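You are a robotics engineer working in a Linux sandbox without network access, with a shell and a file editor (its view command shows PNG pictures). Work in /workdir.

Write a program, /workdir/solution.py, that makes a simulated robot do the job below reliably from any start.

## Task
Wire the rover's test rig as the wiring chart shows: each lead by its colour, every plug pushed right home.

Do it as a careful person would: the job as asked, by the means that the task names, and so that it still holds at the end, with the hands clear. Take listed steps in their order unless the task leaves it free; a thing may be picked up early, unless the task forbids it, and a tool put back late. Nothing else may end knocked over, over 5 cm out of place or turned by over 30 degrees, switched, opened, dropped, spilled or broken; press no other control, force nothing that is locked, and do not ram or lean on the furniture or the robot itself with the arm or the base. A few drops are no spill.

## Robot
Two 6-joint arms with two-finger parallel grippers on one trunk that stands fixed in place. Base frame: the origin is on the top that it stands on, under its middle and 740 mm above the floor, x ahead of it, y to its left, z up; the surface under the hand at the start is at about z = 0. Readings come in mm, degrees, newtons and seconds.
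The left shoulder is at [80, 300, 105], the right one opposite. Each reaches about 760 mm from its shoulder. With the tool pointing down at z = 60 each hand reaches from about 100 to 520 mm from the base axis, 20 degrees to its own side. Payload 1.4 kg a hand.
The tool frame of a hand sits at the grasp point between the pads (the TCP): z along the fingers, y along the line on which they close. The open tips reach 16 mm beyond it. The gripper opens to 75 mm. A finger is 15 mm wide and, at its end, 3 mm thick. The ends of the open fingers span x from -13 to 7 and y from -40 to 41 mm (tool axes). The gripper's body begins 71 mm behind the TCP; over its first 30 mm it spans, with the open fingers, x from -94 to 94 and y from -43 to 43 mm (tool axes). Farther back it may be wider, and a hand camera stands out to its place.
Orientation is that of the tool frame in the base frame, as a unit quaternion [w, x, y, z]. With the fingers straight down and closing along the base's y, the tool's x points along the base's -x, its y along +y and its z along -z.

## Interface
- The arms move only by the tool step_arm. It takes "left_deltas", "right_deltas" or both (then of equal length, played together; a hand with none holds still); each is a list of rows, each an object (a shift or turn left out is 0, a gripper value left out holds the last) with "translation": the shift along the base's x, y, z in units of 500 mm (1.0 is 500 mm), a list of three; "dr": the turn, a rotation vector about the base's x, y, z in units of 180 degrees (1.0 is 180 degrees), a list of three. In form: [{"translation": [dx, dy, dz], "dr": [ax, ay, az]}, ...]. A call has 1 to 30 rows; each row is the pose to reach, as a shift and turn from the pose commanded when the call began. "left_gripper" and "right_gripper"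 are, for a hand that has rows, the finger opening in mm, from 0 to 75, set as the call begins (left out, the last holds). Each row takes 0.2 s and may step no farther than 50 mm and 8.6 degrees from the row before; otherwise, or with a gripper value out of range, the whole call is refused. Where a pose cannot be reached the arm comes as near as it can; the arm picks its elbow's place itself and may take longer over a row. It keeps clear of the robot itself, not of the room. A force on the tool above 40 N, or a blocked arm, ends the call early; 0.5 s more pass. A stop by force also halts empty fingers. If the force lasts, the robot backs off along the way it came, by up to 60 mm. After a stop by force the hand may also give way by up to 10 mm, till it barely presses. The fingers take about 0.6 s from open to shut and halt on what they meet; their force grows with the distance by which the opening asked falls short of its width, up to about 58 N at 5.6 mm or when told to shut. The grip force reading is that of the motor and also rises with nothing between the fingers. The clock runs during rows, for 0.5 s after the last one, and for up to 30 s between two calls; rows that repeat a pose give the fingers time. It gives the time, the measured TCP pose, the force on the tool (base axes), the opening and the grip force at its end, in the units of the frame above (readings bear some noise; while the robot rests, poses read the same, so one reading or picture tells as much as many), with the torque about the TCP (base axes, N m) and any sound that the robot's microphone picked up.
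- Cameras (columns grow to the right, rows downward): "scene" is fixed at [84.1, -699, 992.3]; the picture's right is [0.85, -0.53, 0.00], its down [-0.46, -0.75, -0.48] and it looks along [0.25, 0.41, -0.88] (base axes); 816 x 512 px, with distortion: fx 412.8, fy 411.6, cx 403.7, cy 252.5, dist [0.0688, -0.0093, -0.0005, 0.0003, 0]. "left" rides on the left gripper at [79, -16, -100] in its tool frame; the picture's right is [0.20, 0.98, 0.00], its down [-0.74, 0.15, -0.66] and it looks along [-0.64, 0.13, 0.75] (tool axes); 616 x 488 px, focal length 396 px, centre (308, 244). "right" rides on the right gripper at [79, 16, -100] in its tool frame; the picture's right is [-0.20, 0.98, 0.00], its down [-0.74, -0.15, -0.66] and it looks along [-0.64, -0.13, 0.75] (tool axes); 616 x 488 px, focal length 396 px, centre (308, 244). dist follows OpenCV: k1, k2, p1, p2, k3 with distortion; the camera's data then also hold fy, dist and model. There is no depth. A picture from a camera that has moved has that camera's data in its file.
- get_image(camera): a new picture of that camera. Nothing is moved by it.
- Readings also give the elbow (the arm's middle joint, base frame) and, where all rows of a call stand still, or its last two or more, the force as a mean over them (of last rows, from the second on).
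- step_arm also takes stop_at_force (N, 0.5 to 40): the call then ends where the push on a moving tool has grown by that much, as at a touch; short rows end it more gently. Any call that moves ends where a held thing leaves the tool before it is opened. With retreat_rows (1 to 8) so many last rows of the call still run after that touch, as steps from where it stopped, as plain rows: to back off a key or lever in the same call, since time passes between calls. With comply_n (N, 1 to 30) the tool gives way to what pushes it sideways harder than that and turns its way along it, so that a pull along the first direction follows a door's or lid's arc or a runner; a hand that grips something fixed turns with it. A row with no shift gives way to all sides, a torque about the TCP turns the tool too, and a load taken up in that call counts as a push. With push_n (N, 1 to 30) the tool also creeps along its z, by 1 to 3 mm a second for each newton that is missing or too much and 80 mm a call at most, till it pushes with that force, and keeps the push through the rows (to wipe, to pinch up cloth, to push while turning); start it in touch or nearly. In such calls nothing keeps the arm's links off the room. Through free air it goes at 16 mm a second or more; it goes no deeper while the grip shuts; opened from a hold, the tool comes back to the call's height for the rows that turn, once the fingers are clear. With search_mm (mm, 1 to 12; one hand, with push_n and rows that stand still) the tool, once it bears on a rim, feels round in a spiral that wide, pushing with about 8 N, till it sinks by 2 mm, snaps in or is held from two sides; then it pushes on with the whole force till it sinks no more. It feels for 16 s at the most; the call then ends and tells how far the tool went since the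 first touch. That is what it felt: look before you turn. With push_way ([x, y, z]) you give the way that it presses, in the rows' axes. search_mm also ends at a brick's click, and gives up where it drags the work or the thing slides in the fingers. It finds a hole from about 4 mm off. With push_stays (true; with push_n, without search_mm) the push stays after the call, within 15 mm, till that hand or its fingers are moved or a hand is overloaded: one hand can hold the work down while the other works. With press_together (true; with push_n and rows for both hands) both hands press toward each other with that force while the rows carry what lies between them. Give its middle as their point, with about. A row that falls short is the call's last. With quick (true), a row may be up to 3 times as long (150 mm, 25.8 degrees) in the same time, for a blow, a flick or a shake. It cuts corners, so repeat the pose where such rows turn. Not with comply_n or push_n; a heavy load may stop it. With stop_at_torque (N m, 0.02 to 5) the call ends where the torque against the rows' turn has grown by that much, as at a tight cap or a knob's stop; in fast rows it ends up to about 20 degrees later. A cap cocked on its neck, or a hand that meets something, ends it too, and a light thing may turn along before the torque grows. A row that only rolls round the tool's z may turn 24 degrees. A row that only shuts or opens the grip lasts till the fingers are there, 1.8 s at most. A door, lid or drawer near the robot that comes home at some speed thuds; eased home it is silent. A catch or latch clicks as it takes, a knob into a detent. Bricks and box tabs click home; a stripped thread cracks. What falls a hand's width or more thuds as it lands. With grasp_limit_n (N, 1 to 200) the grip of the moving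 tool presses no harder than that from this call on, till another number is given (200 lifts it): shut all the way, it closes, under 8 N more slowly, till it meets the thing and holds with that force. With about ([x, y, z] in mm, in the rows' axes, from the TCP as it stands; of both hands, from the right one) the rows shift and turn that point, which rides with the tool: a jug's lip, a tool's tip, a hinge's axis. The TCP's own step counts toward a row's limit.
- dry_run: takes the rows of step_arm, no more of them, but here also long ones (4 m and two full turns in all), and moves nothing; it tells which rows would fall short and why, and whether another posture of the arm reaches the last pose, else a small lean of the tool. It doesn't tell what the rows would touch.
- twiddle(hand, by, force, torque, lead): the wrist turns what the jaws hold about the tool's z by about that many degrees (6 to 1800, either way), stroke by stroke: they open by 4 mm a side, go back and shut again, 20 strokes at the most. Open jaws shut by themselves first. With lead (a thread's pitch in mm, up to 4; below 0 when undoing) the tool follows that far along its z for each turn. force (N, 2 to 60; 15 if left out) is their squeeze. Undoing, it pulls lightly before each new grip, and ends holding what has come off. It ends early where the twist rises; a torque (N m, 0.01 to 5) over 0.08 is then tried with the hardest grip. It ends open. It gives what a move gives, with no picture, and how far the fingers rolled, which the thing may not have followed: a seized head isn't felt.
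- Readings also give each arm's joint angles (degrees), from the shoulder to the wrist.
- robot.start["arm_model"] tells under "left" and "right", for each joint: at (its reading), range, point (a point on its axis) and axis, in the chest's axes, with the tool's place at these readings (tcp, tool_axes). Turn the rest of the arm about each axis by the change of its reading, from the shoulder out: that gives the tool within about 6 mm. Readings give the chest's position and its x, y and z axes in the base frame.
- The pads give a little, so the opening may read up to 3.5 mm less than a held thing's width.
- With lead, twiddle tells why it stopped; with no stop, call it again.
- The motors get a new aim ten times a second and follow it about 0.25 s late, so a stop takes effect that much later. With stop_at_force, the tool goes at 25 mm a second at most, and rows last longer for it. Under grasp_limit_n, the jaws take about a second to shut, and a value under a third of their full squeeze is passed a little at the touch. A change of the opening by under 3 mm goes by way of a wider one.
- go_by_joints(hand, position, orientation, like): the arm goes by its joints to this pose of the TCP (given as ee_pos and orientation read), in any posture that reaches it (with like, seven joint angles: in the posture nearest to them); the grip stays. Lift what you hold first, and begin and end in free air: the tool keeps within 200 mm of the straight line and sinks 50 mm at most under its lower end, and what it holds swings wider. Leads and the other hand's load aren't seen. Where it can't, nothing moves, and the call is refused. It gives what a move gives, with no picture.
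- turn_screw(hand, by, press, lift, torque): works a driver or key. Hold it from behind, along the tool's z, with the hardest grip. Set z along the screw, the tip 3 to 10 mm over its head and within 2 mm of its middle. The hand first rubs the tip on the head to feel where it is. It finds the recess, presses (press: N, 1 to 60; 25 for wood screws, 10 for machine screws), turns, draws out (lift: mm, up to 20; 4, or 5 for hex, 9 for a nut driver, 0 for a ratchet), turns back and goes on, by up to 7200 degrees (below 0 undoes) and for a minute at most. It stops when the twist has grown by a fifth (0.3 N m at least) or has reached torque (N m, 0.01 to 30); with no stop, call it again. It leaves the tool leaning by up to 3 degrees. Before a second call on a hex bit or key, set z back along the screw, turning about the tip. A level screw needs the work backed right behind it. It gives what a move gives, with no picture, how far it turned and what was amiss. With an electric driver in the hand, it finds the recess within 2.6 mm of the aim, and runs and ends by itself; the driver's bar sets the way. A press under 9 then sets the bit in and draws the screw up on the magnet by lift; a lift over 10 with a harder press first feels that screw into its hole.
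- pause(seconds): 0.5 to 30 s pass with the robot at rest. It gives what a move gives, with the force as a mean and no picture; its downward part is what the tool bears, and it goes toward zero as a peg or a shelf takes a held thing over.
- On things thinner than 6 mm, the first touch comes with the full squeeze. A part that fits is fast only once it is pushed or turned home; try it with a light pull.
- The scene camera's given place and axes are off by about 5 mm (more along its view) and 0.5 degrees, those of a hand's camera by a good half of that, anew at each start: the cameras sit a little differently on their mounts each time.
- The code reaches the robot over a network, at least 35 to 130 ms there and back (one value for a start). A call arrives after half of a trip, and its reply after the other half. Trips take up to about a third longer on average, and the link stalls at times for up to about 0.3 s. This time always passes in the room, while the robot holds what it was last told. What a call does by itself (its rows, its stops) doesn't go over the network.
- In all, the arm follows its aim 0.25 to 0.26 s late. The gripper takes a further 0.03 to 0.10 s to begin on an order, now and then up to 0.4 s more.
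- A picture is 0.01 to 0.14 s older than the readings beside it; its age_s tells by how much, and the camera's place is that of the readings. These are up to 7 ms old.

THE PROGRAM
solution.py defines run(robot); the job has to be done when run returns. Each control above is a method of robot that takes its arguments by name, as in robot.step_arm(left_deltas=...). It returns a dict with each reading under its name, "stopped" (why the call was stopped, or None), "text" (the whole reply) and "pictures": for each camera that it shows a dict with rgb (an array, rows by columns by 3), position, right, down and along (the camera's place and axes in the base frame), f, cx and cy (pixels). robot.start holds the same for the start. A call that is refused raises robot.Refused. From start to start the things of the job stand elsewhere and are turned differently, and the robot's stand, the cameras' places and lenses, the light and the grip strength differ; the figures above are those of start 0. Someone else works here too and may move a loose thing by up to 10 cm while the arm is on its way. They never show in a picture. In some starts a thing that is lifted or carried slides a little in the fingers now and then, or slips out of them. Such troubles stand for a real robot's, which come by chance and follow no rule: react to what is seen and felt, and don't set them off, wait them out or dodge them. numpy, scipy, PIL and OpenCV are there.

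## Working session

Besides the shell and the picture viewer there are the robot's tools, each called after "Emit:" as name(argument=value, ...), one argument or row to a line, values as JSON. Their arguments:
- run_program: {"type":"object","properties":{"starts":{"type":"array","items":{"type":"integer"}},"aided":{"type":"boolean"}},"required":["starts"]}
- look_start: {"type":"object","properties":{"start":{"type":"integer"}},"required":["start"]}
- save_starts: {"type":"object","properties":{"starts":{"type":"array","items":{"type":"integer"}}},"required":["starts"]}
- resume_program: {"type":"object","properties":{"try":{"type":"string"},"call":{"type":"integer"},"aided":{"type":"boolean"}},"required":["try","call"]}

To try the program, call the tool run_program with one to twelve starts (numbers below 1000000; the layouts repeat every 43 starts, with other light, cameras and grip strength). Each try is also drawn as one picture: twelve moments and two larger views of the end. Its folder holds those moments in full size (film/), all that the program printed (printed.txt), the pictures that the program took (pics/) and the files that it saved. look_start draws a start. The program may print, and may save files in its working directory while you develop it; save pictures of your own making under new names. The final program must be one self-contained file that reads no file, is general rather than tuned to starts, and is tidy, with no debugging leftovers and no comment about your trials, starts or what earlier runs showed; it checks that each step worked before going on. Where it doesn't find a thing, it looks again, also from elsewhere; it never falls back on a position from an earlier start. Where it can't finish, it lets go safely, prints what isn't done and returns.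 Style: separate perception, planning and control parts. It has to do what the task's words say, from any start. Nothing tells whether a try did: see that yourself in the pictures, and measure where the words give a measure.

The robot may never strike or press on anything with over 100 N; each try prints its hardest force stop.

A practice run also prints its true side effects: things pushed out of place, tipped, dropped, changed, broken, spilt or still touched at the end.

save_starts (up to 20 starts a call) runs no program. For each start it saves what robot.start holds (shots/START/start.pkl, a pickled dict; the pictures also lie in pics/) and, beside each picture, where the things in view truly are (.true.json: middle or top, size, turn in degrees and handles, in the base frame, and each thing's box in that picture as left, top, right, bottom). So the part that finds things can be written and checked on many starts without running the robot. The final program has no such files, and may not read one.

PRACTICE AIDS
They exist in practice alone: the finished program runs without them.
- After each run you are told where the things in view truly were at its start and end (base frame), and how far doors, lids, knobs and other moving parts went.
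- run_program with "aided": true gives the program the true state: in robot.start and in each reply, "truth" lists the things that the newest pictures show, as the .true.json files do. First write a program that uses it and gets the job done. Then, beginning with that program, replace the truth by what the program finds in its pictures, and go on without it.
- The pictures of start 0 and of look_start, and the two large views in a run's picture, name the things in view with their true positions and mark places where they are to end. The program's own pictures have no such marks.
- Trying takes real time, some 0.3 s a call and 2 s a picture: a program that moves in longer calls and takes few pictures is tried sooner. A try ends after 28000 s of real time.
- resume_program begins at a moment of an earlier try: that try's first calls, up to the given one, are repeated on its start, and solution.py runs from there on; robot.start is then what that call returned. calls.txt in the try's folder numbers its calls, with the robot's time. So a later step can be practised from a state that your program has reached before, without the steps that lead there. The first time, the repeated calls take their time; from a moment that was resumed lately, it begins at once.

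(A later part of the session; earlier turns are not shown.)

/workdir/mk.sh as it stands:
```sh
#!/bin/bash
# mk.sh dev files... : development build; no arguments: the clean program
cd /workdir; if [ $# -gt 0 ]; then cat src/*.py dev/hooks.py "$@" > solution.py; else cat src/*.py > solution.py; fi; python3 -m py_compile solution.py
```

```bash
cd /workdir && cat src/80* src/35*
```

```text
# ======================================================================================
# The job
# ======================================================================================

class Job:
    """Wires one lead after another. After a setback it frees the hands, looks again and goes on."""

    STEPS_PER_LEAD, CHECKS = 16, 4

    def __init__(self, robot):
        self.link = Link(robot)
        calibration = Calibration()
        calibration.guess_rig(Pose(vec(270, 0, 0), rot_z(-90)))
        self.arms = {side: Arm(self.link, side, calibration) for side in SIDES}
        self.room = Room(calibration)
        self.planner = Planner(self.room)
        self.scout = Scout(self.arms, self.room, self.planner)
        self.handler = Handler(self.scout)
        self.wiring, self.layouts, self.in_hand = None, {}, None
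        self.hints = {colour: [] for colour in COLOURS}
        self.steps = dict.fromkeys(COLOURS, 0)
        self.misses = dict.fromkeys(COLOURS, 0)
        self.pops_explained = 0

    @property
    def worker(self):
        return self.scout.worker

    def unfinished(self):
        """The leads that are not wired yet, in the order of work: one that is begun, then from the middle out."""
        def rank(colour):
            return (self.steps[colour] // 8, self.room.anchor(colour) is None,
                    np.abs(SOCKETS[list(self.wiring[colour]), 0]).max())
        return sorted((colour for colour, sockets in self.wiring.items()
                       if any(self.room.seated.get(socket) != colour for socket in sockets)), key=rank)

    def run(self):
        self.survey()
        for _ in range(self.CHECKS):
            self.wire()
            if self.check():
                break
        else:
            raise GiveUp("not every plug was seen to be right home")
        if self.unfinished():
            raise GiveUp("there were too many setbacks")

    def survey(self):
        self.scout.measure_cameras()
        self.scout.find_rig()
        self.scout.calibrate()
        self.wiring = self.scout.read_chart()
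        self.scout.calibrate_helper()
        self.scout.search(COLOURS, self.scout.table_spots())

    def wire(self):
        while self.unfinished() and self.steps[self.unfinished()[0]] < self.STEPS_PER_LEAD:
            colour = self.unfinished()[0]
            self.steps[colour] += 1
            try:
                if self.room.anchor(colour) is None:
                    self.first_end(colour)
                else:
                    self.second_end(colour)
            except Setback as setback:
                self.recover(colour, setback)

    def check(self):
        """Look at the seated plugs, and push the doubtful ones again; tell whether there were none.

        An empty socket looks much like a white plug, so those are felt for after a stray pop.
        """
        stray_pop, self.pops_explained = self.link.count("pop") > self.pops_explained, self.link.count("pop")
        doubtful = [(self.room.seated[socket], socket) for socket, gap in self.scout.seated_gaps().items()
                    if gap is None or gap > 1.2 or (stray_pop and self.room.seated[socket] == "white")]
        sound = True
        for colour, socket in doubtful:
            try:
                if not self.handler.push_again(self.worker, colour, socket):
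                    sound = False
                    self.seat(Insertion(self.handler, self.worker, colour, socket, self.unplug(colour, socket)))
            except Setback as setback:
                sound = False
                self.recover(colour, setback)
        return sound and self.link.count("pop") == self.pops_explained

    def first_end(self, colour):
        """Seat one end of a loose lead, or bring the lead within the worker's reach."""
        self.scout.search([colour], self.hints[colour] + self.scout.table_spots())
        ends = self.room.plugs[colour]
        if not ends:
            self.room.troubles[colour] = []
            raise Setback(f"the {colour} lead was not found")
        choices = [(grasp, end) for end in ends for grasp in [self.work_grasp(end)] if grasp]
        if not choices:
            return self.relay(colour, ends)
        grasp, end = min(choices, key=lambda choice: choice[0].cost + 2 * self.room.trouble(choice[1])
                         + max(0, 30 - self.room.crowding(colour, choice[1].middle)) / 10)
        layout = self.plan_layout(colour, self.wiring[colour])
        slant = self.take(end, grasp)
        self.handler.lay_out(self.worker, layout)
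        self.seat(self.swivel(colour, layout.socket, slant))

    def second_end(self, colour):
        """Seat the free end of a lead; if it cannot be taken as it lies, lay it or the whole lead down anew."""
        anchor = self.room.anchor(colour)
        self.scout.search([colour], self.scout.tether_spots(anchor, self.layout_of(colour).free_end.middle), 240)
        ends = self.room.plugs[colour]
        if not ends or self.misses[colour] >= 4:
            return self.lay_out_anew(colour, anchor)
        grasp = self.work_grasp(ends[0])
        if grasp is None:
            return self.rearrange(ends[0], anchor)
        slant = self.take(ends[0], grasp)
        self.seat(self.swivel(colour, next(socket for socket in self.wiring[colour] if socket != anchor), slant))

    def work_grasp(self, plug):
        return self.planner.grasp(self.worker.side, plug, True) if self.room.trouble(plug) < 2 else None

    def relay(self, colour, ends):
        plan = self.planner.relay(self.worker.side, ends)
        if plan is None:
            for end in ends:
                self.room.note_trouble(end)
            raise Setback(f"neither arm reaches the {colour} lead")
        end, grasp, laid, dragged = plan
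        self.handler.lay_down(self.arms[grasp.side], *self.pick(end, grasp), laid)
        self.room.plugs[colour] = [laid] + ([dragged] if dragged else [other for other in ends if other is not end])

    def rearrange(self, end, anchor):
        plan = self.planner.rearrangement(self.worker.side, end, anchor)
        if plan is None:
            return self.lay_out_anew(end.colour, anchor)
        grasp, laid = plan
        self.misses[end.colour] += 1
        self.handler.lay_down(self.arms[grasp.side], *self.pick(end, grasp), laid)
        self.layouts[end.colour], self.room.plugs[end.colour] = Layout(anchor, laid), []

    def lay_out_anew(self, colour, anchor):
        self.misses[colour], self.room.troubles[colour] = 0, self.room.troubles[colour][-2:]
        self.room.note_trouble(self.layouts[colour].free_end)
        layout = self.plan_layout(colour, self.wiring[colour])
        held = self.unplug(colour, anchor)
        self.handler.lay_out(self.worker, layout)
        self.seat(Insertion(self.handler, self.worker, colour, layout.socket, held))

    def plan_layout(self, colour, sockets):
        layout = self.planner.layout(self.worker.side, colour, sockets)
        if layout is None:
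            raise Setback(f"there is no room to lay the {colour} lead out")
        self.layouts[colour] = layout
        return layout

    def layout_of(self, colour):
        """A lead's layout; a new one if the lead has come to hang from its other socket."""
        anchor = self.room.anchor(colour)
        if anchor is None or anchor == self.layouts[colour].socket:
            return self.layouts[colour]
        return self.plan_layout(colour, [anchor])

    def pick(self, plug, grasp):
        try:
            return self.handler.pick(self.arms[grasp.side], plug, grasp)
        except Setback:
            self.room.note_trouble(plug)
            raise

    def take(self, plug, grasp):
        """Pick a plug up for work; give its slant in the hand."""
        plug, grasp = self.pick(plug, grasp)
        self.in_hand, self.room.plugs[plug.colour] = plug.colour, []
        return grasp.slant(plug)

    def unplug(self, colour, socket):
        self.pops_explained += 1
        held = self.handler.unplug(self.worker, colour, socket)
        self.in_hand, self.room.plugs[colour] = colour, []
        return held

    def swivel(self, colour, socket, slant):
        """Swivel the held plug till it sits well in the fingers; give the insertion that is to follow."""
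        for _ in range(3):
            self.handler.swivel(self.worker, slant, self.layouts[colour])
            insertion = Insertion(self.handler, self.worker, colour, socket)
            insertion.look()
            slant = slant_of(insertion.held) if insertion.held.score > 0.55 else -45
            if insertion.plug_sits_well() or slant > WORK_SLANTS[0]:
                break
        return insertion

    def seat(self, insertion):
        """Push the held plug home and let go. One that stays proud may have a lead under it, and is put in again."""
        colour, socket = insertion.colour, insertion.socket
        for again in (True, False):
            insertion.run()
            self.room.seated[socket], self.in_hand, self.misses[colour] = colour, None, 0
            if self.handler.leave_home(self.worker, colour, socket) or not again:
                return
            insertion = Insertion(self.handler, self.worker, colour, socket, self.unplug(colour, socket))

    def recover(self, colour, setback):
        print(f"Trying again: {setback}.")
        self.misses[colour] += 1
        self.free_hands()
        lowest = min((arm.pose.p for arm in self.arms.values()), key=lambda place: place[2])
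        self.hints[colour] = [vec(lowest[0], lowest[1], BODY_RADIUS)]
        if colour in self.layouts:
            self.hints[colour].append(self.layouts[colour].free_end.middle)
        self.room.plugs[colour] = []
        self.scout.find_rig_again()

    def free_hands(self):
        """Put down what a hand still holds, and raise the open hands."""
        colour, self.in_hand = self.in_hand, None
        for arm in self.arms.values():
            with suppress(Setback):
                if colour is not None and arm is self.worker and arm.holds_plug:
                    arm.grip_firmly()
                    self.handler.lift(arm, 100)
                    self.handler.put_down(arm, self.layout_of(colour))
            with suppress(Setback):
                if arm.opening < SOCKET_OPENING + 3 or arm.pose.p[2] < 60:
                    self.handler.let_go(arm)

    def finish(self):
        self.free_hands()
        for arm in self.arms.values():
            with suppress(Setback):
                self.scout.park(arm)


def run(robot):
    job = Job(robot)
    try:
        job.run()
        print("Every lead is wired as the chart shows.")
    except (GiveUp, Setback) as reason:
        left = COLOURS if job.wiring is None else job.unfinished()
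        print(f"Not done, since {reason}. Still to be wired: {', '.join(left) or 'none'}.")
    job.finish()
# ======================================================================================
# Perception: a plug in the hand
# ======================================================================================
# A held plug is told in the tool's frame. Its slant is the angle from the fingers to its pin,
# above zero toward the camera.

GRIP_POINT = vec(1, 0, 10.5)      # between the pads
TIP_BALL, FRONT_RIM = PIN_RADIUS - PIN_LENGTH, 0.8
# Edges as the camera sees them from behind: place, radius, angle round from the camera's side, and kind.
FLANK, RIM, BALL = range(3)
EDGES = np.array([(s, r, way * 90, FLANK) for way in (-1, 1) for s, r in
                  [(s, 6) for s in range(2, 25, 3)] + [(31, 3.2), (33, 2.95), (35, 2.7), (-11, 1.75), (-9, 1.75)]]
                 + [(FRONT_RIM, 6, angle, RIM) for angle in range(-66, 67, 11)]
                 + [(28, 4.5, angle, RIM) for angle in (-110, -60, -30, 0, 30, 60, 110)]
                 + [(36, 2.55, angle, RIM) for angle in (-120, -40, 0, 40, 120)]
                 + [(TIP_BALL, PIN_RADIUS, angle, BALL) for angle in (-55, -30, -10, 10, 30, 55)])


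def slant_of(held):
    return float(angle_of(held.axis[0], held.axis[2]))


def grip_spot(held):
    """How far behind its front the pads hold a plug."""
    return GRIP_SPOT + (held.middle - GRIP_POINT) @ held.axis


def uprighted(axes, held):
    """The tool axes nearest to these that point a held plug straight down."""
    return rot(np.degrees(np.cross(axes @ held.axis, -UP))) @ axes


def edge_pixels(view, middles, axes):
    """For each of many placings of a plug in the hand, pixels on its edges and the normals there."""
    behind, radius, angle, kind = EDGES.T[:, :, None]
    axis = axes[:, None]
    centres = middles[:, None] + (GRIP_SPOT - behind) * axis
    sight = units(centres - view.mount.p)
    aside = units(np.cross(sight, axis))
    spindle = np.where(kind == BALL, sight, axis)
    radial = cos(angle) * np.cross(aside, spindle) + sin(angle) * aside
    points = centres + radius * radial
    pixels = view.project(points, view.mount)
    tangents = np.where(kind == FLANK, axis, np.cross(spindle, radial))
    ways = units(view.project(points + 0.1 * tangents, view.mount) - pixels)
    return pixels, ways[..., ::-1] * vec(1, -1)


def edge_strength(views, pixels, normals, step):
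    """The change of colour across edges at these pixels, as a mean over pictures."""
    def change(view):
        near, far = (cv2.remap(view.smooth, (pixels + way * step * normals).astype(np.float32), None, cv2.INTER_LINEAR)
                     for way in (-1, 1))
        return np.linalg.norm(far - near, axis=-1)
    return np.mean([change(view) for view in views], axis=0)


def edge_match(view, held):
    """How strongly a picture shows the edges of a held plug."""
    return np.minimum(edge_strength([view], *edge_pixels(view, held.middle[None], held.axis[None]), 0.7), 30).mean()


def fit_held(views, colour, pivot, doubt, slants=range(-24, 57, 4)):
    """A plug that sits alike in all these pictures, its axis within about `doubt` of the pivot.

    Its score is the share of its edges that are seen.
    """
    sight = unit((pivot - views[0].mount.p) * vec(1, 0, 1))

    def placed(x):
        slant, along, aside, skew, away = np.atleast_2d(x).T[:, :, None]
        axes = sin(slant) * vec(1, 0, 0) + cos(slant) * UP + sin(skew) * vec(0, 1, 0)
        return pivot + along * axes + aside * vec(0, 1, 0) + away * doubt * sight, axes

    aways = (-1.5, 0, 1.5) if doubt > 1 else (0,)
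    tries = np.array(list(product(slants, np.arange(-14, 14, 0.7), (-0.8, 0, 0.8), [0], aways)))
    scores = [np.minimum(edge_strength(views, *edge_pixels(views[0], *placed(some)), 1.5), 40).mean(axis=1)
              for some in np.split(tries, len(slants))]
    x = tries[np.argmax(scores)]
    for reach in (3, 2, 1.5, 1.5):
        (pixels,), (normals,) = edge_pixels(views[0], *placed(x))
        offsets = np.linspace(-reach, reach, 31)
        profiles = edge_strength(views, pixels + offsets[:, None, None] * normals, normals, 0.7)
        best = offsets[profiles.argmax(axis=0)]
        weights = ramp(profiles.max(axis=0), 4, 20) * (np.abs(best) < reach)

        def misfit(x):
            misses = ((edge_pixels(views[0], *placed(x))[0][0] - pixels) * normals).sum(axis=1) - best
            return np.r_[weights * misses / 0.6, x[2:]]
        x = least_squares(misfit, x, loss="soft_l1").x
    (middle,), (axis,) = placed(x)
    return Plug(colour, middle, unit(axis), float((weights * (np.abs(best) < 1.2)).mean()))


def standing_gap(view, colour, hole):
    """How far a plug stands proud of its socket, by the height where its rims show best; None if it is not made out."""
    places = np.array(list(product((-0.5, 0, 0.5), np.arange(-1.5, 8, 0.25))))
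    middles = hole + np.outer(places[:, 0], view.tool.R[:, 1]) + np.outer(places[:, 1] + GRIP_SPOT, UP)
    pixels, normals = edge_pixels(view, view.tool.local(middles), np.tile(-view.tool.R[2], (len(places), 1)))
    clear = cv2.remap(view.clear, pixels.astype(np.float32), None, cv2.INTER_LINEAR)
    seen = ramp(edge_strength([view], pixels, normals, 0.8), 5, 40) * clear
    scores = seen[:, EDGES[:, 0] > 0].mean(axis=1)
    best = np.argmax(scores + seen[:, EDGES[:, 0] == FRONT_RIM].mean(axis=1))
    flank = middles[best] + np.outer((-10, -6, -2, 2), UP) + 5 * unit((view.camera.p - hole) * vec(1, 1, 0))
    coloured = colour == "white" or view.sample(colour_map(view, colour), flank[None]).mean() > 0.2
    return float(places[best, 1]) if coloured and scores[best] > 0.28 else None
```

```bash
cd /workdir && cat src/30* src/32* src/34*; cat lg.sh dv.sh; cat dev/lib.py dev/vs.py; ls dev runs | head -100
```

```text
# ======================================================================================
# Perception: pictures
# ======================================================================================

class View:
    """A hand camera's picture, with the tool's pose and the camera's place on the tool."""

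    def __init__(self, picture, side, joints, mount, opening):
        self.rgb = picture["rgb"].astype(np.float32)
        self.grey = self.rgb.mean(axis=2)
        self.smooth = cv2.GaussianBlur(self.rgb, (0, 0), 0.7)
        self.light = np.log(self.smooth + 6)
        self.f = picture["f"]
        self.centre = vec(picture["cx"], picture["cy"]) - 0.5
        self.side, self.joints, self.mount, self.opening = side, joints, mount, opening
        self.tool = forward(side, joints)
        self.clear = self._beside_hand()
        self.maps = {}

    @property
    def camera(self):
        return self.tool @ self.mount

    def project(self, points, camera=None):
        seen = (camera or self.camera).local(points)
        return seen[..., :2] / np.maximum(seen[..., 2:], 1) * self.f + self.centre

    def rays(self, pixels, camera=None):
        flat = (np.asarray(pixels, float) - self.centre) / self.f
        return np.concatenate([flat, np.ones_like(flat[..., :1])], axis=-1) @ (camera or self.camera).R.T

    def on_level(self, pixels, height):
        """Where the pixels' rays meet a level plane."""
        eye, rays = self.camera.p, self.rays(pixels)
        return eye + rays * (height - eye[2]) / np.minimum(rays[..., 2:], -1e-3)

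    def sample(self, image, points, camera=None):
        """The image's values at a grid of points; zero outside the picture."""
        pixels = np.clip(self.project(points, camera), -9, 9999).astype(np.float32)
        return cv2.remap(image, pixels[..., 0], pixels[..., 1], cv2.INTER_LINEAR)

    def top_view(self, image, corner, cell, size):
        """The image laid out in square cells on the x-y plane of the frame `corner`."""
        seen = self.camera.inverse() @ corner
        lens = np.array([[self.f, 0, self.centre[0]], [0, self.f, self.centre[1]], [0, 0, 1]])
        return cv2.warpPerspective(image, lens @ np.c_[seen.R[:, :2] * cell, seen.p], size,
                                   flags=cv2.INTER_LINEAR | cv2.WARP_INVERSE_MAP)

    def _beside_hand(self):
        """One where the picture shows the room, zero where it shows the gripper."""
        mask = np.ones(self.grey.shape, np.float32)
        parts = [(FINGER_HULL + vec(0, self.opening / 2, 0)) * vec(1, way, 1) for way in (-1, 1)]
        fingers = [part[rows] for part in parts for rows in ([0, 1, 2, 3, 4, 8], [0, 4, 5, 6, 7, 8, 9])]
        palm = np.array([[8, y, z] for y in (-70, 70) for z in (-63, -95)], float)
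        for part in fingers + [palm]:
            outline = np.clip(self.project(part, self.mount), -2000, 2000).astype(np.int32)
            cv2.fillConvexPoly(mask, cv2.convexHull(outline), 0)
        return mask


def grid(first, second, height=0.):
    """Level points in rows of `second` and columns of `first`."""
    a, b = np.meshgrid(first, second)
    return np.stack([a, b, np.full_like(a, height, dtype=float)], axis=-1)


def peaks(score, radius, count, least):
    """Columns and rows of the highest local maxima."""
    tops = (score >= cv2.dilate(score, np.ones((2 * radius + 1,) * 2, np.uint8))) & (score > least)
    rows, cols = np.nonzero(tops)
    best = np.argsort(-score[rows, cols])[:count]
    return list(zip(cols[best], rows[best]))


def fine_peak(score, col, row):
    """A peak's column and row to a fraction of a cell."""
    def vertex(three):
        if len(three) < 3:
            return 0
        return np.clip(0.5 * (three[0] - three[2]) / (three[0] - 2 * three[1] + three[2] - 1e-9), -1, 1)
    return vec(col + vertex(score[row, max(col - 1, 0):col + 2]), row + vertex(score[max(row - 1, 0):row + 2, col]))


def measure_mount(view):
    """The camera's true place on the tool, from the open fingers' tips; None if they do not stand out."""
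    across, along = np.arange(-12, 12, 0.2), np.arange(14, -14, -0.2)
    tips, pixels = [], []
    for way in (-1, 1):
        tip = (FINGER_APEX + vec(0, view.opening / 2, 0)) * vec(1, way, 1)
        points = tip + grid(across, along)[..., [2, 0, 1]]
        patch = view.sample(view.rgb.max(axis=2), points, view.mount)
        finger = patch < (np.median(patch) + np.percentile(patch[-20:], 10)) / 2
        _, parts = cv2.connectedComponents(finger.astype(np.uint8))
        finger = parts == np.argmax(np.bincount(parts[-1][finger[-1]], minlength=1))
        widths = finger.sum(axis=1) * 0.2
        top = len(widths) - int(np.argmax(widths[::-1] < 1))
        if not (10 < top < len(widths) - 21 and 1.2 < widths[top + 5] < 4.5 and 2.2 < widths[top + 20] < 7):
            return None
        tips.append(tip)
        pixels.append(view.project(points[top, int(np.nonzero(finger[top + 5])[0].mean())], view.mount))
    fit = least_squares(lambda shift: np.r_[
        (view.project(tips, view.mount.shifted(shift)) - pixels).ravel(), shift / 6], ORIGIN)
    return view.mount.shifted(fit.x) if fit.cost < 6 else None


# ======================================================================================
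# Perception: the rig
# ======================================================================================
# The rig's frame lies on the table under the hub's middle socket: x along the hub from A
# to E, y from the hub to the devices.

TOP = 39.5
PLATE_TOP = 15.5
PLATE_HALF, PLATE_FRONT, PLATE_BACK = 170, -41, 160
HUB_HALF, HUB_FRONT, HUB_BACK = 95, -28, 15
SOCKETS = np.array([[(i - 2) * pitch, row, TOP] for pitch, row in ((36, 0), (66, 82)) for i in range(5)])
SOCKET_NAMES = ("A", "B", "C", "D", "E", "LEFT MOTOR", "RANGE SENSOR", "TILT SENSOR", "LIGHT STRIP", "RIGHT MOTOR")
LABELS = np.array([s + vec(0, -17, 0) for s in SOCKETS[:5]]
                  + [s + vec(half, -17, 0) for s in SOCKETS[5:] for half in (-9, 9)])
MARKS = np.vstack([SOCKETS, LABELS])
RING_RADIUS = 2.55
CELL = 0.5
LABEL_GRID = grid(np.arange(-9, 9.1, CELL), np.arange(-8, 8.1, CELL))


def ring_score(grey):
    """How much each cell of a top view looks like the middle of a socket's bright ring."""
    def mean(image, weights):
        return cv2.filter2D(image, -1, (weights / weights.sum()).astype(np.float32))
    cells = grid(*[np.arange(-7, 7.1, CELL)] * 2)
    radius, angle = np.linalg.norm(cells, axis=2), angle_of(cells[..., 1], cells[..., 0])
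    light = np.log(grey + 12)
    contrasts = []
    for middle in range(0, 360, 45):
        sector = np.clip(1 - np.abs(wrap(angle - middle)) / 45, 0, 1)
        contrasts.append(mean(light, sector * np.exp(-((radius - RING_RADIUS) / 0.5) ** 2))
                         - mean(light, sector * np.exp(-((radius - 4.6) / 0.7) ** 2)))
    around = 1. * ((radius > 4.3) & (radius < 6.5))
    clutter = np.sqrt(np.maximum(mean(light ** 2, around) - mean(light, around) ** 2, 0))
    return np.sort(contrasts, axis=0)[:4].mean(axis=0) - 2 * clutter


def ring_middle(view, rig, spot):
    """A ring's middle in the rig's frame, refined from a spot near it."""
    cells = grid(*[np.arange(-30, 31) * 0.2] * 2)
    radius = np.linalg.norm(cells, axis=2)[8:-8, 8:-8]
    ring = np.exp(-((radius - RING_RADIUS) / 0.55) ** 2) - 0.5 * np.exp(-((radius - 3.8) / 0.55) ** 2)
    light = np.log(view.sample(view.grey, rig.at(spot + cells)) + 12)
    match = cv2.matchTemplate(light, (ring - ring.mean()).astype(np.float32), cv2.TM_CCORR)
    return spot + np.r_[(fine_peak(match, *cv2.minMaxLoc(match)[3]) - 8) * 0.2, 0]


def consensus(candidates, tolerance):
    """The largest set of (mark, spot) candidates that one shift, turn and slight scaling explains."""
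    if len(candidates) < 3:
        return []
    index = np.array([mark for mark, _ in candidates])
    model = MARKS[index, 0] + 1j * MARKS[index, 1]
    seen = np.array([complex(*spot[:2]) for _, spot in candidates])
    a, b = np.nonzero(np.triu(np.abs(model[:, None] - model) > 30))
    factor = (seen[b] - seen[a]) / (model[b] - model[a])
    sound = (np.abs(np.abs(factor) - 1) < 0.15) & (np.abs(np.angle(factor, deg=True)) < 50)
    if not sound.any():
        return []
    miss = np.abs(seen[a[sound], None] + factor[sound, None] * (model - model[a[sound], None]) - seen)
    best = miss[np.argmax(np.clip(1 - (miss / tolerance) ** 2, 0, 1).sum(axis=1))]
    return list({index[i]: candidates[i] for i in np.argsort(-best) if best[i] < tolerance}.values())


class RigMarks:
    """Finds the socket rings, and the printed labels once it has seen them."""

    def __init__(self):
        self.labels = {}

    def learn(self, view, rig):
        """Keep each label's look from the sharpest picture that shows it whole."""
        for i, middle in enumerate(LABELS):
            points = rig.at(middle + LABEL_GRID)
            if view.sample(view.clear, points).min() < 1:
                continue
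            area = abs(cv2.contourArea(view.project(points[[0, 0, -1, -1], [0, -1, -1, 0]]).astype(np.float32)))
            if area > self.labels.get(i, (0, None))[0]:
                self.labels[i] = area, view.sample(view.grey, points)

    def find(self, view, rig, reach):
        """The marks seen within `reach` of where they are expected: their indices and pixels."""
        corner = vec(-165 - reach, -32 - reach, TOP)
        size = int((330 + 2 * reach) / CELL), int((127 + 2 * reach) / CELL)
        grey, clear = (view.top_view(image, Pose(rig.at(corner), rig.R), CELL, size)
                       for image in (view.grey, view.clear))
        rings = [corner + vec(*cell, 0) * CELL for cell in peaks(ring_score(grey) * (clear > 0.99), 8, 20, 0.05)]
        candidates = [(i, spot) for i, socket in enumerate(SOCKETS) for spot in rings if norm(spot - socket) < reach]
        half = np.array(LABEL_GRID.shape[1::-1]) // 2
        for i, (_, label) in self.labels.items():
            middle = np.round((LABELS[i] - corner)[:2] / CELL).astype(int)
            low = middle - half - int(reach / CELL)
            high = middle + half + int(reach / CELL) + 1
            match = cv2.matchTemplate(grey[low[1]:high[1], low[0]:high[0]], label, cv2.TM_CCOEFF_NORMED)
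            for col, row in peaks(match, 8, 1 if reach < 20 else 4, 0.8 if reach < 20 else 0.6):
                spot = corner + np.r_[(fine_peak(match, col, row) + low + half) * CELL, 0]
                if view.sample(view.clear, rig.at(spot + LABEL_GRID)).mean() > 0.97:
                    candidates.append((len(SOCKETS) + i, spot))
        if reach < 20:
            found = consensus(candidates, 2) or [(i, spot) for i, spot in candidates if i >= len(SOCKETS)]
        else:
            found = consensus(candidates, 5)
        spots = [ring_middle(view, rig, spot) if i < len(SOCKETS) else spot for i, spot in found]
        return np.array([i for i, _ in found], int), view.project(rig.at(np.reshape(spots, (-1, 3))))


class Calibration:
    """A Kalman filter over the rig's pose and over what lies between each arm's readings and its tool."""

    OFFSET, SLACK, FOOT_SHIFT, FOOT_TURN, TOOL_SHIFT, TOOL_TURN = (
        slice(0, 6), slice(6, 12), slice(12, 15), slice(15, 18), slice(18, 21), slice(21, 24))
    ARM_SPREAD = np.r_[2, 1.5, 2, 2.5, 2.5, 3, [0.22] * 6, [5] * 3, [0.7] * 3, [2.5] * 3, [0.4] * 3]
    RIG_SPREAD = vec(150, 150, 30)
    ARM = {"left": np.arange(3, 27), "right": np.arange(27, 51)}
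    PIXEL_NOISE = 0.3

    def __init__(self):
        self.state = np.zeros(51)
        self.covariance = np.diag(np.r_[self.RIG_SPREAD, self.ARM_SPREAD, self.ARM_SPREAD] ** 2)
        self.last_joints = {side: np.zeros(6) for side in SIDES}

    @property
    def rig(self):
        return self._rig(self.state)

    def guess_rig(self, pose):
        self.state[:3] = pose.p[0], pose.p[1], heading(pose.R[:, 0])

    def tool(self, side, joints, state=None):
        """The tool's true pose at these joint readings."""
        foot, offset, tool = self._errors(side, self.state if state is None else state)
        return foot @ forward(side, joints + offset) @ tool

    def joints(self, side, pose):
        """The joint readings at which the tool truly has this pose, or None."""
        foot, offset, tool = self._errors(side, self.state)
        q = inverse(side, foot.inverse() @ pose @ tool.inverse())
        return None if q is None else q - offset

    def update(self, view, marks, pixels, rig_moved=False):
        """Take in the marks seen in a picture; tell whether they made sense."""
        used = np.r_[0, 1, 2, self.ARM[view.side]]
        state, covariance = self._aged(view, rig_moved)

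        def predict(x):
            camera = self.tool(view.side, view.joints, x) @ view.mount
            return view.project(self._rig(x).at(MARKS[marks]), camera).ravel()

        x, noise = state.copy(), np.full(2 * len(marks), self.PIXEL_NOISE)
        for step in range(5):
            expected = predict(x)
            miss = pixels.ravel() - expected
            if step > 1:
                noise = self.PIXEL_NOISE * np.maximum(1, np.linalg.norm(miss.reshape(-1, 2), axis=1) / 0.6).repeat(2)
            slope = np.zeros((len(miss), len(x)))
            slope[:, used] = np.array([(predict(x + 0.01 * np.eye(len(x))[i]) - expected) / 0.01 for i in used]).T
            gain = covariance @ slope.T @ np.linalg.inv(slope @ covariance @ slope.T + np.diag(noise ** 2))
            x = state + gain @ (miss + slope @ (x - state))
        change = (x - state)[used]
        surprise = change @ np.linalg.solve(covariance[np.ix_(used, used)], change)
        if np.median(np.abs(pixels.ravel() - predict(x))) > 1 or surprise > 150:
            return False
        self.state, self.covariance = x, covariance - gain @ slope @ covariance
        self.last_joints[view.side] = view.joints
        return True

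    def _aged(self, view, rig_moved):
        """The estimate before a picture: the joints' slack is drawn anew as they move, and the rig may creep."""
        slack = self.ARM[view.side][self.SLACK]
        kept = np.ones(len(self.state))
        kept[slack] = 0.9 * np.exp(-np.abs(view.joints - self.last_joints[view.side]) / 2)
        fresh = np.zeros(len(self.state))
        fresh[slack] = (1 - kept[slack] ** 2) * self.ARM_SPREAD[self.SLACK] ** 2
        fresh[:3] = (self.RIG_SPREAD if rig_moved else vec(0.3, 0.3, 0.1)) ** 2
        return self.state * kept, self.covariance * np.outer(kept, kept) + np.diag(fresh)

    @staticmethod
    def _rig(state):
        return Pose(vec(state[0], state[1], 0), rot_z(state[2]))

    def _errors(self, side, state):
        x = state[self.ARM[side]]
        foot = Pose.placing(FOOT[side], FOOT[side] + x[self.FOOT_SHIFT], rot(x[self.FOOT_TURN]))
        return foot, x[self.OFFSET] + x[self.SLACK], Pose(x[self.TOOL_SHIFT], rot(x[self.TOOL_TURN]))


# ======================================================================================
# Perception: loose plugs
# ======================================================================================
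# Places on a plug are told by their distance behind the body's front face.

COLOURS = ("red", "green", "blue", "yellow", "white")
PIN_LENGTH, PIN_RADIUS, BODY_RADIUS = 14, 1.75, 6
GRIP_SPOT = 16
# Stretches of a plug's outline: place, radius, and angle round from where the pin shows.
STRETCHES = [[(s, r, way * 90) for s, r in stretch] for way in (-1, 1) for stretch in (
    ((2, 6), (9, 6), (16, 6), (23, 6)), ((30.5, 3.3), (34, 2.8), (39, 1.65), (44, 1.65)))]
OUTLINE = np.vstack(STRETCHES + [[(0.3, 6, angle) for angle in (-50, -32, 32, 50)]])
# The blend of logarithms of red, green and blue in which a colour stands out by about one.
BLENDS = {"red": (2.5, -2.5, 0), "green": (-3, 3, 0), "blue": (-2, 0, 2), "yellow": (0.5, 2, -2.5), "white": (0, 0, 4)}


@dataclass(eq=False)
class Plug:
    """Where a plug is to be gripped, and the way its pin points."""
    colour: str
    middle: np.ndarray
    axis: np.ndarray
    score: float = 0.

    def point(self, behind):
        return self.middle + np.multiply.outer(GRIP_SPOT - np.asarray(behind, float), self.axis)

    @property
    def tip(self):
        return self.point(-PIN_LENGTH)

    @property
    def yaw(self):
        return heading(self.axis)

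    @property
    def dip(self):
        return float(np.degrees(np.arcsin(np.clip(-self.axis[2], -1, 1))))


def plug_axis(yaw, dip):
    return np.stack([cos(yaw) * cos(dip), sin(yaw) * cos(dip), -sin(dip)], axis=-1)


def resting_height(dip):
    """How high the grip spot is of a plug that rests on its body or on its pin."""
    on_body = BODY_RADIUS * cos(dip) + np.maximum(GRIP_SPOT * sin(dip), (GRIP_SPOT - 25) * sin(dip))
    return np.maximum(on_body, PIN_RADIUS + (GRIP_SPOT + PIN_LENGTH - PIN_RADIUS) * sin(dip))


def ramp(values, low, high):
    return np.clip((values - low) / (high - low), 0, 1)


def surroundings(view):
    """The picture with small things and the gripper painted over."""
    small, clear = (cv2.resize(image, None, fx=0.25, fy=0.25, interpolation=cv2.INTER_AREA)
                    for image in (view.rgb, view.clear))
    hidden = cv2.dilate((clear < 1).astype(np.uint8), np.ones((3, 3)))
    filled = cv2.inpaint(small.astype(np.uint8), hidden, 3, cv2.INPAINT_TELEA)
    return cv2.resize(cv2.medianBlur(filled, 19), view.grey.shape[::-1]).astype(np.float32)


def colour_map(view, colour):
    """How surely each pixel shows this colour. White is a narrow thing, of no other colour, that is bright in blue."""
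    if not view.maps:
        red, green, blue = view.light.transpose(2, 0, 1)
        ground_red, _, ground_blue = np.log(surroundings(view) + 6).transpose(2, 0, 1)
        shade = np.clip(ground_red - ground_blue - 0.55, 0, 0.45)
        warm, cool = red - 0.3 * shade - green, blue + 0.7 * shade - green
        maps = [ramp(warm, 0.42, 0.8), ramp(-np.maximum(warm, cool), 0.02, 0.22),
                ramp(cool - warm, 0, 0.3) * ramp(cool, 0, 0.12),
                ramp(-cool, 0.8, 1.2) * ramp(warm, -0.15, 0) * ramp(warm, 0.65, 0.5)]
        plain = (1 - np.max(maps, axis=0)) * view.clear
        ground = cv2.morphologyEx(np.where(plain > 0.5, blue, blue.max()), cv2.MORPH_OPEN,
                                  cv2.getStructuringElement(cv2.MORPH_ELLIPSE, (45, 45)))
        maps.append(ramp(blue - ground, 0.05, 0.2) * plain)
        view.maps = {name: (share * view.clear).astype(np.float32) for name, share in zip(COLOURS, maps)}
    return view.maps[colour]


def shows(view, plug):
    return view.sample(view.clear, plug.point([[-3, 4, 12, 20, 28, 36]])).min() > 0.5


def outline_contrast(view, colour, middles, axes, gap):
    """For each of many placings of a plug, how plainly each stretch of its outline shows, from 0 to 1."""
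    behind, radius, angle = OUTLINE.T[:, :, None]
    axes, sight = axes[:, None], units(middles - view.camera.p)[:, None]
    aside = units(np.cross(sight, axes))
    ahead, squash = np.cross(aside, sight), np.abs((sight * axes).sum(axis=2, keepdims=True))
    edges = middles[:, None] + (GRIP_SPOT - behind) * axes + radius * (sin(angle) * aside + cos(angle) * squash * ahead)
    outward = np.where(np.abs(angle) == 90, sin(angle) * aside, ahead) * gap
    blend = view.light @ np.float32(BLENDS[colour])
    steps = view.sample(blend, edges - outward) - view.sample(blend, edges + outward)
    shown = np.tanh(np.maximum(steps, 0)) * view.sample(view.clear, edges + outward)
    coloured = view.sample(colour_map(view, colour), edges - outward * np.minimum(radius, 2.5) / gap)
    return shown.reshape(len(middles), -1, 4).mean(axis=2) * ramp(coloured.mean(axis=1, keepdims=True), 0.2, 0.8)


def likeness(contrasts):
    """A plug shows all round its outline."""
    return np.sqrt(contrasts.mean(axis=1) * np.sort(contrasts, axis=1)[:, :2].mean(axis=1)) * (
        0.6 + 0.4 * ramp(contrasts[:, -1], 0, 0.5))


def fit_plug(views, plug, tethered):
    """Fit a plug that rests on the table to its pictures; the last picture is trusted to be placed right."""
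    eye, chance = views[-1].camera.p, np.random.default_rng(0)
    frame = np.array([level(plug.yaw), level(plug.yaw + 90), unit(plug.middle - eye)])
    usual_dip, dip_doubt = (15, 30) if tethered else (0, 3)
    mean, spread = np.zeros(8), np.diag(vec(3, 2, 6, 6, 12 if tethered else 1, 2, 2, 2) ** 2)
    for gap in (2.5, 2, 1.6, 1.3, 1, 0.8, 0.8, 0.8, 0.8, 0.8):
        tries = chance.multivariate_normal(mean, spread, 500)
        middles, dips = plug.middle + tries[:, :3] @ frame, plug.dip + tries[:, 4]
        axes = plug_axis(plug.yaw + tries[:, 3], dips)
        doubts = np.c_[(middles[:, 2] - resting_height(dips)) / 8, (dips - usual_dip) / dip_doubt, tries[:, 5:] / 3]
        scores = sum(outline_contrast(view, plug.colour, middles + tries[:, 5:] * (view is not views[-1]), axes, gap)
                     .mean(axis=1) for view in views) - 0.01 * (doubts ** 2).sum(axis=1)
        best = tries[np.argsort(-scores)[:50]]
        mean, spread = best.mean(axis=0), 1.3 * np.cov(best.T)
    middle, axis = plug.middle + mean[:3] @ frame, plug_axis(plug.yaw + mean[3], plug.dip + mean[4])
    score = likeness(outline_contrast(views[-1], plug.colour, middle[None], axis[None], 1))[0]
    return Plug(plug.colour, middle, axis, float(score))


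def find_plugs(view, colour, is_open, tethered):
    """The loose plugs of a colour in a picture, best first; `is_open` tells where one can lie."""
    blob = cv2.morphologyEx((colour_map(view, colour) > 0.5).astype(np.uint8), cv2.MORPH_CLOSE, np.ones((9, 9)))
    thickness = cv2.distanceTransform(blob, cv2.DIST_L2, 5)
    pixels = np.argwhere(thickness > 2)[:, ::-1]
    spots = view.on_level(pixels, BODY_RADIUS)
    distances = np.linalg.norm(spots - view.camera.p, axis=1)
    kept = (distances < 480) & (np.abs(thickness[thickness > 2] * distances / view.f - 7) < 4) & is_open(spots)
    pixels = pixels[kept][np.unique(np.round(spots[kept] / 2.2), axis=0, return_index=True)[1]]
    if not len(pixels):
        return []
    rough = []
    for yaw, dip in product(range(0, 360, 12), (0, 22, 42) if tethered else (0,)):
        middles, axis = view.on_level(pixels, resting_height(dip)), plug_axis(yaw, dip)
        sideways = np.abs(units(middles - view.camera.p) @ axis) < 0.86
        scores = likeness(outline_contrast(view, colour, middles, axis[None], 2.5)) * sideways
        rough += [Plug(colour, middles[i], axis, scores[i]) for i in np.nonzero(scores > 0.3)[0]]
    found = distinct((fit_plug([view], plug, tethered) for plug in distinct(rough, 90)[:8]), 180)
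    return [plug for plug in found if plug.score > (0.6 if colour == "white" else 0.4)]


def distinct(plugs, turn):
    """The best of each cluster of plugs that lie together and within a turn of each other, best first."""
    kept = []
    for plug in sorted(plugs, key=lambda plug: -plug.score):
        if all(norm((plug.middle - other.middle)[:2]) > 14 or abs(wrap(plug.yaw - other.yaw)) > turn for other in kept):
            kept.append(plug)
    return kept


#!/bin/bash
# lg.sh run : compact log
grep -v -E "press |aim \[|heard: (snap|pop)|approach|^\[[0-9]+\] > pick|^\[[0-9]+\] rig .*[0-9]$|SETBACK in" runs/$1/log.txt | sed -e 's/  */ /g' -e 's/\. / /g' -e 's/\.\]/]/g' -e 's/\[ /[/g' | cut -c1-${2:-150}
#!/bin/bash
# dv.sh minutes setbacks : development build that stops after so many minutes from now
cd /workdir; echo "DEADLINE,MAX_SETBACKS=$(( $(date +%s) + $1*60 )),$2" > dev/cap.py; ./mk.sh dev/cap.py dev/tr.py
import glob,pickle,sys,time,json; sys.path.insert(0,'/workdir'); from mont import mont
for f in sorted(glob.glob('/workdir/src/*.py')): exec(compile(open(f).read(),f,'exec'))
np.set_printoptions(precision=2,suppress=True,linewidth=200)
def bgr(v,g=1.): return np.ascontiguousarray(np.clip(v.rgb[:,:,::-1]*g,0,255).astype('u1'))
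def draw(im,v,p,col=(0,255,0),txt=''):
    px=np.clip(v.project(p.point([-14,0,16,28,46])),-999,2000).astype(int); cv2.line(im,px[0],px[-1],col,1); cv2.circle(im,px[0],2,(0,0,255),-1); cv2.circle(im,px[1],2,(255,0,0),-1)
    a=unit(np.cross(p.axis,p.middle-v.camera.p))
    for w in(-1,1): cv2.polylines(im,[(v.project(p.point([0,25,28,28,36,36,46])+np.outer([6,6,4.5,3.6,2.55,1.65,1.65],a)*w)*8).astype('i4')],False,col,1,cv2.LINE_AA,3)
    cv2.putText(im,txt,px[2]+[14,0],0,.45,col,1)
def loadview(f):
    d=pickle.load(open(f,'rb')); v=View(dict(rgb=cv2.imdecode(d['rgb'],1),f=d['f'],cx=d['centre'][0]+.5,cy=d['centre'][1]+.5),d['side'],d['joints'],Pose(*d['mount']),d['opening']); v.tool=Pose(*d['tool']); v.d=d; v.rig=Calibration._rig(d['state']); return v
def V(a):
    "run_start:call, or batch/start:call -> the last view at or before that call"
    r,c=a.split(':'); r=r.replace('/','_start'); fs=[f for f in sorted(glob.glob(f'/workdir/runs/0{r}/views/*.pkl')) if int(f[-8:-4])<=int(c)]; return loadview(fs[-1])
# vs.py cols scale gain run:call ... : montage of chosen views
exec(open('/workdir/dev/lib.py').read())
cols,k,g=int(sys.argv[1]),float(sys.argv[2]),float(sys.argv[3]); ims=[]
for a in sys.argv[4:]:
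    v=V(a); im=cv2.resize(bgr(v,g),None,fx=k,fy=k,interpolation=cv2.INTER_AREA); cv2.putText(im,f"{a} {v.d['call']} {v.side[0]} {v.d['who'][-2]}",(4,12),0,.42,(0,255,255),1); ims.append(im)
mont(ims,cols,'/workdir/v/m.png')
dev:
arm0.py
b1.py
b2.py
base.py
body.pkl
c1.py
c2.py
cal1.pkl
cal1.py
cal2.py
cap.py
db.py
e1.py
e10.py
e11.py
e12.py
e13.py
e14.py
e15.py
e16.py
e17.py
e18.py
e19.py
e2.py
e20.py
e21.py
e22.py
e3.py
e4.py
e5.py
e6.py
e7.py
e8.py
e9.py
ed.py
ev.py
f1.py
f2.py
f3.py
f4.py
f5.py
g1.py
g2.py
h1.py
h2.py
h3.py
hooks.py
k1.py
kin.py
kp.py
lib.py
lint.py
m1.py
p1.py
pl.py
rect.py
rigmv.py
s1.py
s2.py
side.py
smoke.py
t1.py
t2.pkl
t2.py
t3.py
t4.py
t5.py
t6.py
t7.py
t8.py
tr.py
u1.py
u2.py
u3.py
u4.py
u5.py
u6.py
u7.py
u8.py
vis0.py
vo.py
vs.py
vw.py
vz.py
w1.py
w2.py
w3.py
w4.py
x0.py
x1.py

runs:
004_start12
005_start12
006_start12
007_start12
008_start12
008_start22
008_start31
```

```bash
cd /workdir && cat dev/hooks.py | head -120; ./lg.sh 043_start22 170 | awk -F'[][]' '$2>1080 && $2<1420' | head -90
```

```text
# ---------------------------------------------------------------- development hooks
import pickle, os, time as _time
np.set_printoptions(precision=1,suppress=True,linewidth=220)
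class Dev:
    n=0; rigs=[]; views=[]; truth=[]; link=None; calls=0
def say(*a): print(f'[{Dev.calls}]',*a)
class Spy:
    def __init__(s,r): s._r=r; s.start=r.start; s.Refused=r.Refused
    def __getattr__(s,k):
        f=getattr(s._r,k)
        def g(**a):
            Dev.calls+=1; r=f(**a)
            if k=='get_image': Dev.truth=r.get('truth') or []; Dev.rigs=Dev.rigs or [t for t in Dev.truth if t['name']=='test rig']
            for l in r.get('text','').splitlines():
                if k!='dry_run' and ('heard' in l or 'reach' in l): say('   !',l[:200])
            if r.get('stopped'): say('   ! stopped',r['stopped'])
            return r
        return g
_look=Arm.look
def look(self):
    v=_look(self); import traceback
    d=dict(rgb=cv2.imencode('.png',v.rgb.astype('u1'))[1],f=v.f,centre=v.centre,side=v.side,joints=v.joints,mount=(v.mount.p,v.mount.R),opening=v.opening,
           tool=(v.tool.p,v.tool.R),state=self.calibration.state.copy(),truth=Dev.truth,who=[f.name for f in traceback.extract_stack()[-5:-1]],call=Dev.calls)
    os.makedirs('views',exist_ok=True); pickle.dump(d,open(f'views/{Dev.calls:04d}.pkl','wb')); return v
Arm.look=look
def true_plugs(col,cal=None):
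    out=[]
    for t in Dev.truth:
        if t['name']==col+' jack plug':
            a,b=t['yaw']+90,t['tilt']; out.append((vec(*t['centre']),vec(sin(b)*cos(a),sin(b)*sin(a),cos(b))))
    return out
def trace(cls,*names):
    for n in names:
        def wrap_(f,n=n):
            def g(self,*a,**k):
                say('>',n,*[short(x) for x in a]); t=_time.process_time()
                try: r=f(self,*a,**k)
                except Setback as e: say('  SETBACK in',n,e); raise
                if r is not None: say('  <',n,short(r),'%.0fs'%(_time.process_time()-t))
                return r
            return g
        setattr(cls,n,wrap_(getattr(cls,n)))
def short(x):
    if isinstance(x,Plug): return f'{x.colour}{x.middle} y{x.yaw:.0f} d{x.dip:.0f} s{x.score:.2f}'
    if isinstance(x,Arm): return x.side
    if isinstance(x,Grasp): return f'G({x.side} t{x.tilt} {"away" if x.pin_away else "toward"})'
    if isinstance(x,Swivel): return f'S({Dev.room.rig.local(x.corner)} y{x.yaw:.0f} a{x.slant:.0f} t{x.last_tilt})'
    if isinstance(x,Pose): return f'P({x.p})'
    if isinstance(x,View): return 'view'
    if isinstance(x,(tuple,list)): return '['+' '.join(short(y) for y in x[:6])+']'
    if isinstance(x,float): return '%.2f'%x
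    return str(x)[:60]
def true_rig():
    r=Dev.rig_truth; return Pose(vec(*r['centre'][:2],0)+rot_z(r['yaw'])@[0,-60,0],rot_z(r['yaw']))
def held_true(arm,col,fresh=True):
    "true centre (s=11) and pin direction of the held plug, in my world frame"
    if fresh: arm.link.robot.get_image(camera=arm.side); Dev.calls-=0
    P=arm.pose; W=Dev.room.rig@true_rig().inverse()
    for t in Dev.truth:
        if t['name']==col+' jack plug' and norm(W.at(vec(*t['centre']))-P.p)<45:
            f=level(heading(np.cross(P.R[:,1],UP))); return W.at(vec(*t['centre'])),t['tilt'],f
def held_truth(arm,col,msg=''):
    r=held_true(arm,col); P=arm.pose
    if r is None: return say('   truth',msg,'not seen; w',arm.opening)
    tilt=angle_of(P.R[:,2]@r[2],-P.R[2,2]); say('   truth',msg,'centre in tool',P.local(r[0]),'slant %.0f (or %.0f)'%(tilt-r[1],tilt+r[1]),'w',arm.opening,arm.squeeze)
def set_world(room,robot):
    T=[t for t in (robot.start.get('truth') or [])+Dev.rigs if t['name']=='test rig']; Dev.room=room
    if T: Dev.rig_truth=T[0]; say('rig error',room.rig.p-true_rig().p,'%.1f'%wrap(heading(room.rig.R[:,0])-T[0]['yaw']))
def after(cls,name,fn):
    f=getattr(cls,name)
    def g(self,*a,**k):
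        r=f(self,*a,**k); fn(self,r,*a); return r
    setattr(cls,name,g)
[1084] ** Trying again: the right arm was stopped: out of reach t1625 w3099 c166
[1086] > put_down right L(E end [258 39])
[1094] search [blue[324 -416 6] rig[250 17] y-49 d11 s0.94]
[1106] < pick [blue[324 -417 6] rig[252 17] y-50 d-1 s0.86 G(right t22 away)] 2s
[1106] swivel S([120 -41 0] y-17 a-69 t34)
[1129] sits True slant 5.4 s 16.2 x 7.0 y 0.2 sc 0.88
[1159] PUSH True blue RIGHT MOTOR slant 6.3 s 16.2 x 6.9 y 0.2 sc 0.88 t1736 w3299 c179
[1162] gap blue -0.25 true y0.5 y3.5 r0.5 w0.5 w0.5 g0.5 g0.5 b0.5 b1.5
[1173] AUDIT {6: -0.25, 3: -0.25, 8: 0.5, 2: -0.25, 0: 0.0, 7: 2.5, 5: 0.0, 1: 0.0, 4: 1.25, 9: 0.0} true y0.5 y3.5 r0.5 r0.5 w0.5 w0.5 g0.5 g0.5 b0.5 b1.5 t1757 w3327 c1
[1173] > push_again right yellow 7
[1175] gap yellow 2.25 true y0.5 y3.5 r0.5 w0.5 w0.5 g0.5 g0.5 b0.5 b1.5
[1188] gap yellow 1.25 true y0.5 y3.5 r0.5 w0.5 w0.5 g0.5 g0.5 b0.5 b1.5
[1190] gap yellow 1.25 true y0.5 y3.5 r0.5 w0.5 w0.5 g0.5 g0.5 b0.5 b1.5
[1202] gap yellow 2.25 true y0.5 y3.5 r0.5 w0.5 w0.5 g0.5 g0.5 b0.5 b1.5
[1204] gap yellow 2.0 true y0.5 y3.5 r0.5 w0.5 w0.5 g0.5 g0.5 b0.5 b1.5
[1222] gap yellow 2.5 true y0.5 y4.5 r0.5 w0.5 w0.5 g0.5 g0.5 b0.5 b1.5
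[1223] < push_again False 6s
[1223] > unplug right yellow 7
[1225] gap yellow 2.25 true y0.5 y4.5 r0.5 w0.5 w0.5 g0.5 g0.5 b0.5 b1.5
[1233] < unplug yellow[1 0 10] rig[-155 -319] y0 d-78 s1.00 1s
[1259] PUSH True yellow TILT SENSOR slant 10.9 s 14.7 x 2.2 y 0.1 sc 0.74 t1866 w3555 c193
[1262] gap yellow 3.25 true y0.5 y4.5 r0.5 w0.5 w0.5 g0.5 g0.5 b0.5 b1.5
[1264] gap yellow 3.25 true y0.5 y4.5 r0.5 w0.5 w0.5 g0.5 g0.5 b0.5 b1.5
[1282] gap yellow 3.0 true y0.5 y3.5 r0.5 w0.5 w0.5 g0.5 g0.5 b0.5 b1.5
[1284] gap yellow 3.0 true y0.5 y3.5 r0.5 w0.5 w0.5 g0.5 g0.5 b0.5 b1.5
[1296] gap yellow 3.0 true y0.5 y3.5 r0.5 w0.5 w0.5 g0.5 g0.5 b0.5 b1.5
[1297] > unplug right yellow 7
[1299] gap yellow 3.25 true y0.5 y3.5 r0.5 w0.5 w0.5 g0.5 g0.5 b0.5 b1.5
[1306] < unplug yellow[1 0 10] rig[-154 -320] y0 d-78 s1.00 1s
[1344] PUSH True yellow TILT SENSOR slant 13.3 s 15.5 x 1.0 y 0.2 sc 0.67 t1974 w3789 c203
[1347] gap yellow 3.25 true y0.5 y4.5 r0.5 w0.5 w0.5 g0.5 g0.5 b0.5 b1.5
[1349] gap yellow 3.25 true y0.5 y4.5 r0.5 w0.5 w0.5 g0.5 g0.5 b0.5 b1.5
[1361] gap yellow 3.25 true y0.5 y4.5 r0.5 w0.5 w0.5 g0.5 g0.5 b0.5 b1.5
[1363] gap yellow 3.25 true y0.5 y4.5 r0.5 w0.5 w0.5 g0.5 g0.5 b0.5 b1.5
[1379] gap yellow 3.25 true y0.5 y4.5 r0.5 w0.5 w0.5 g0.5 g0.5 b0.5 b1.5
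[1380] > push_again right blue 4
[1382] gap blue None true y0.5 y4.5 r0.5 r0.5 w0.5 w0.5 g0.5 g0.5 b0.5 b1.5
[1395] gap blue None true y0.5 y4.5 r0.5 r0.5 w0.5 w0.5 g0.5 g0.5 b0.5 b0.5
[1396] < push_again True 2s
[1406] AUDIT {6: -0.25, 3: 0.0, 8: 0.25, 2: -0.25, 0: 0.25, 5: 0.0, 1: 0.0, 9: 0.0, 7: 3.25, 4: 0.125} true y0.5 y4.5 r0.5 r0.5 w0.5 w0.5 g0.5 g0.5 b0.5 b0.5 t2058 w3952 
[1406] > push_again right yellow 7
[1408] gap yellow 3.0 true y0.5 y4.5 r0.5 w0.5 w0.5 g0.5 g0.5 b0.5 b0.5
```

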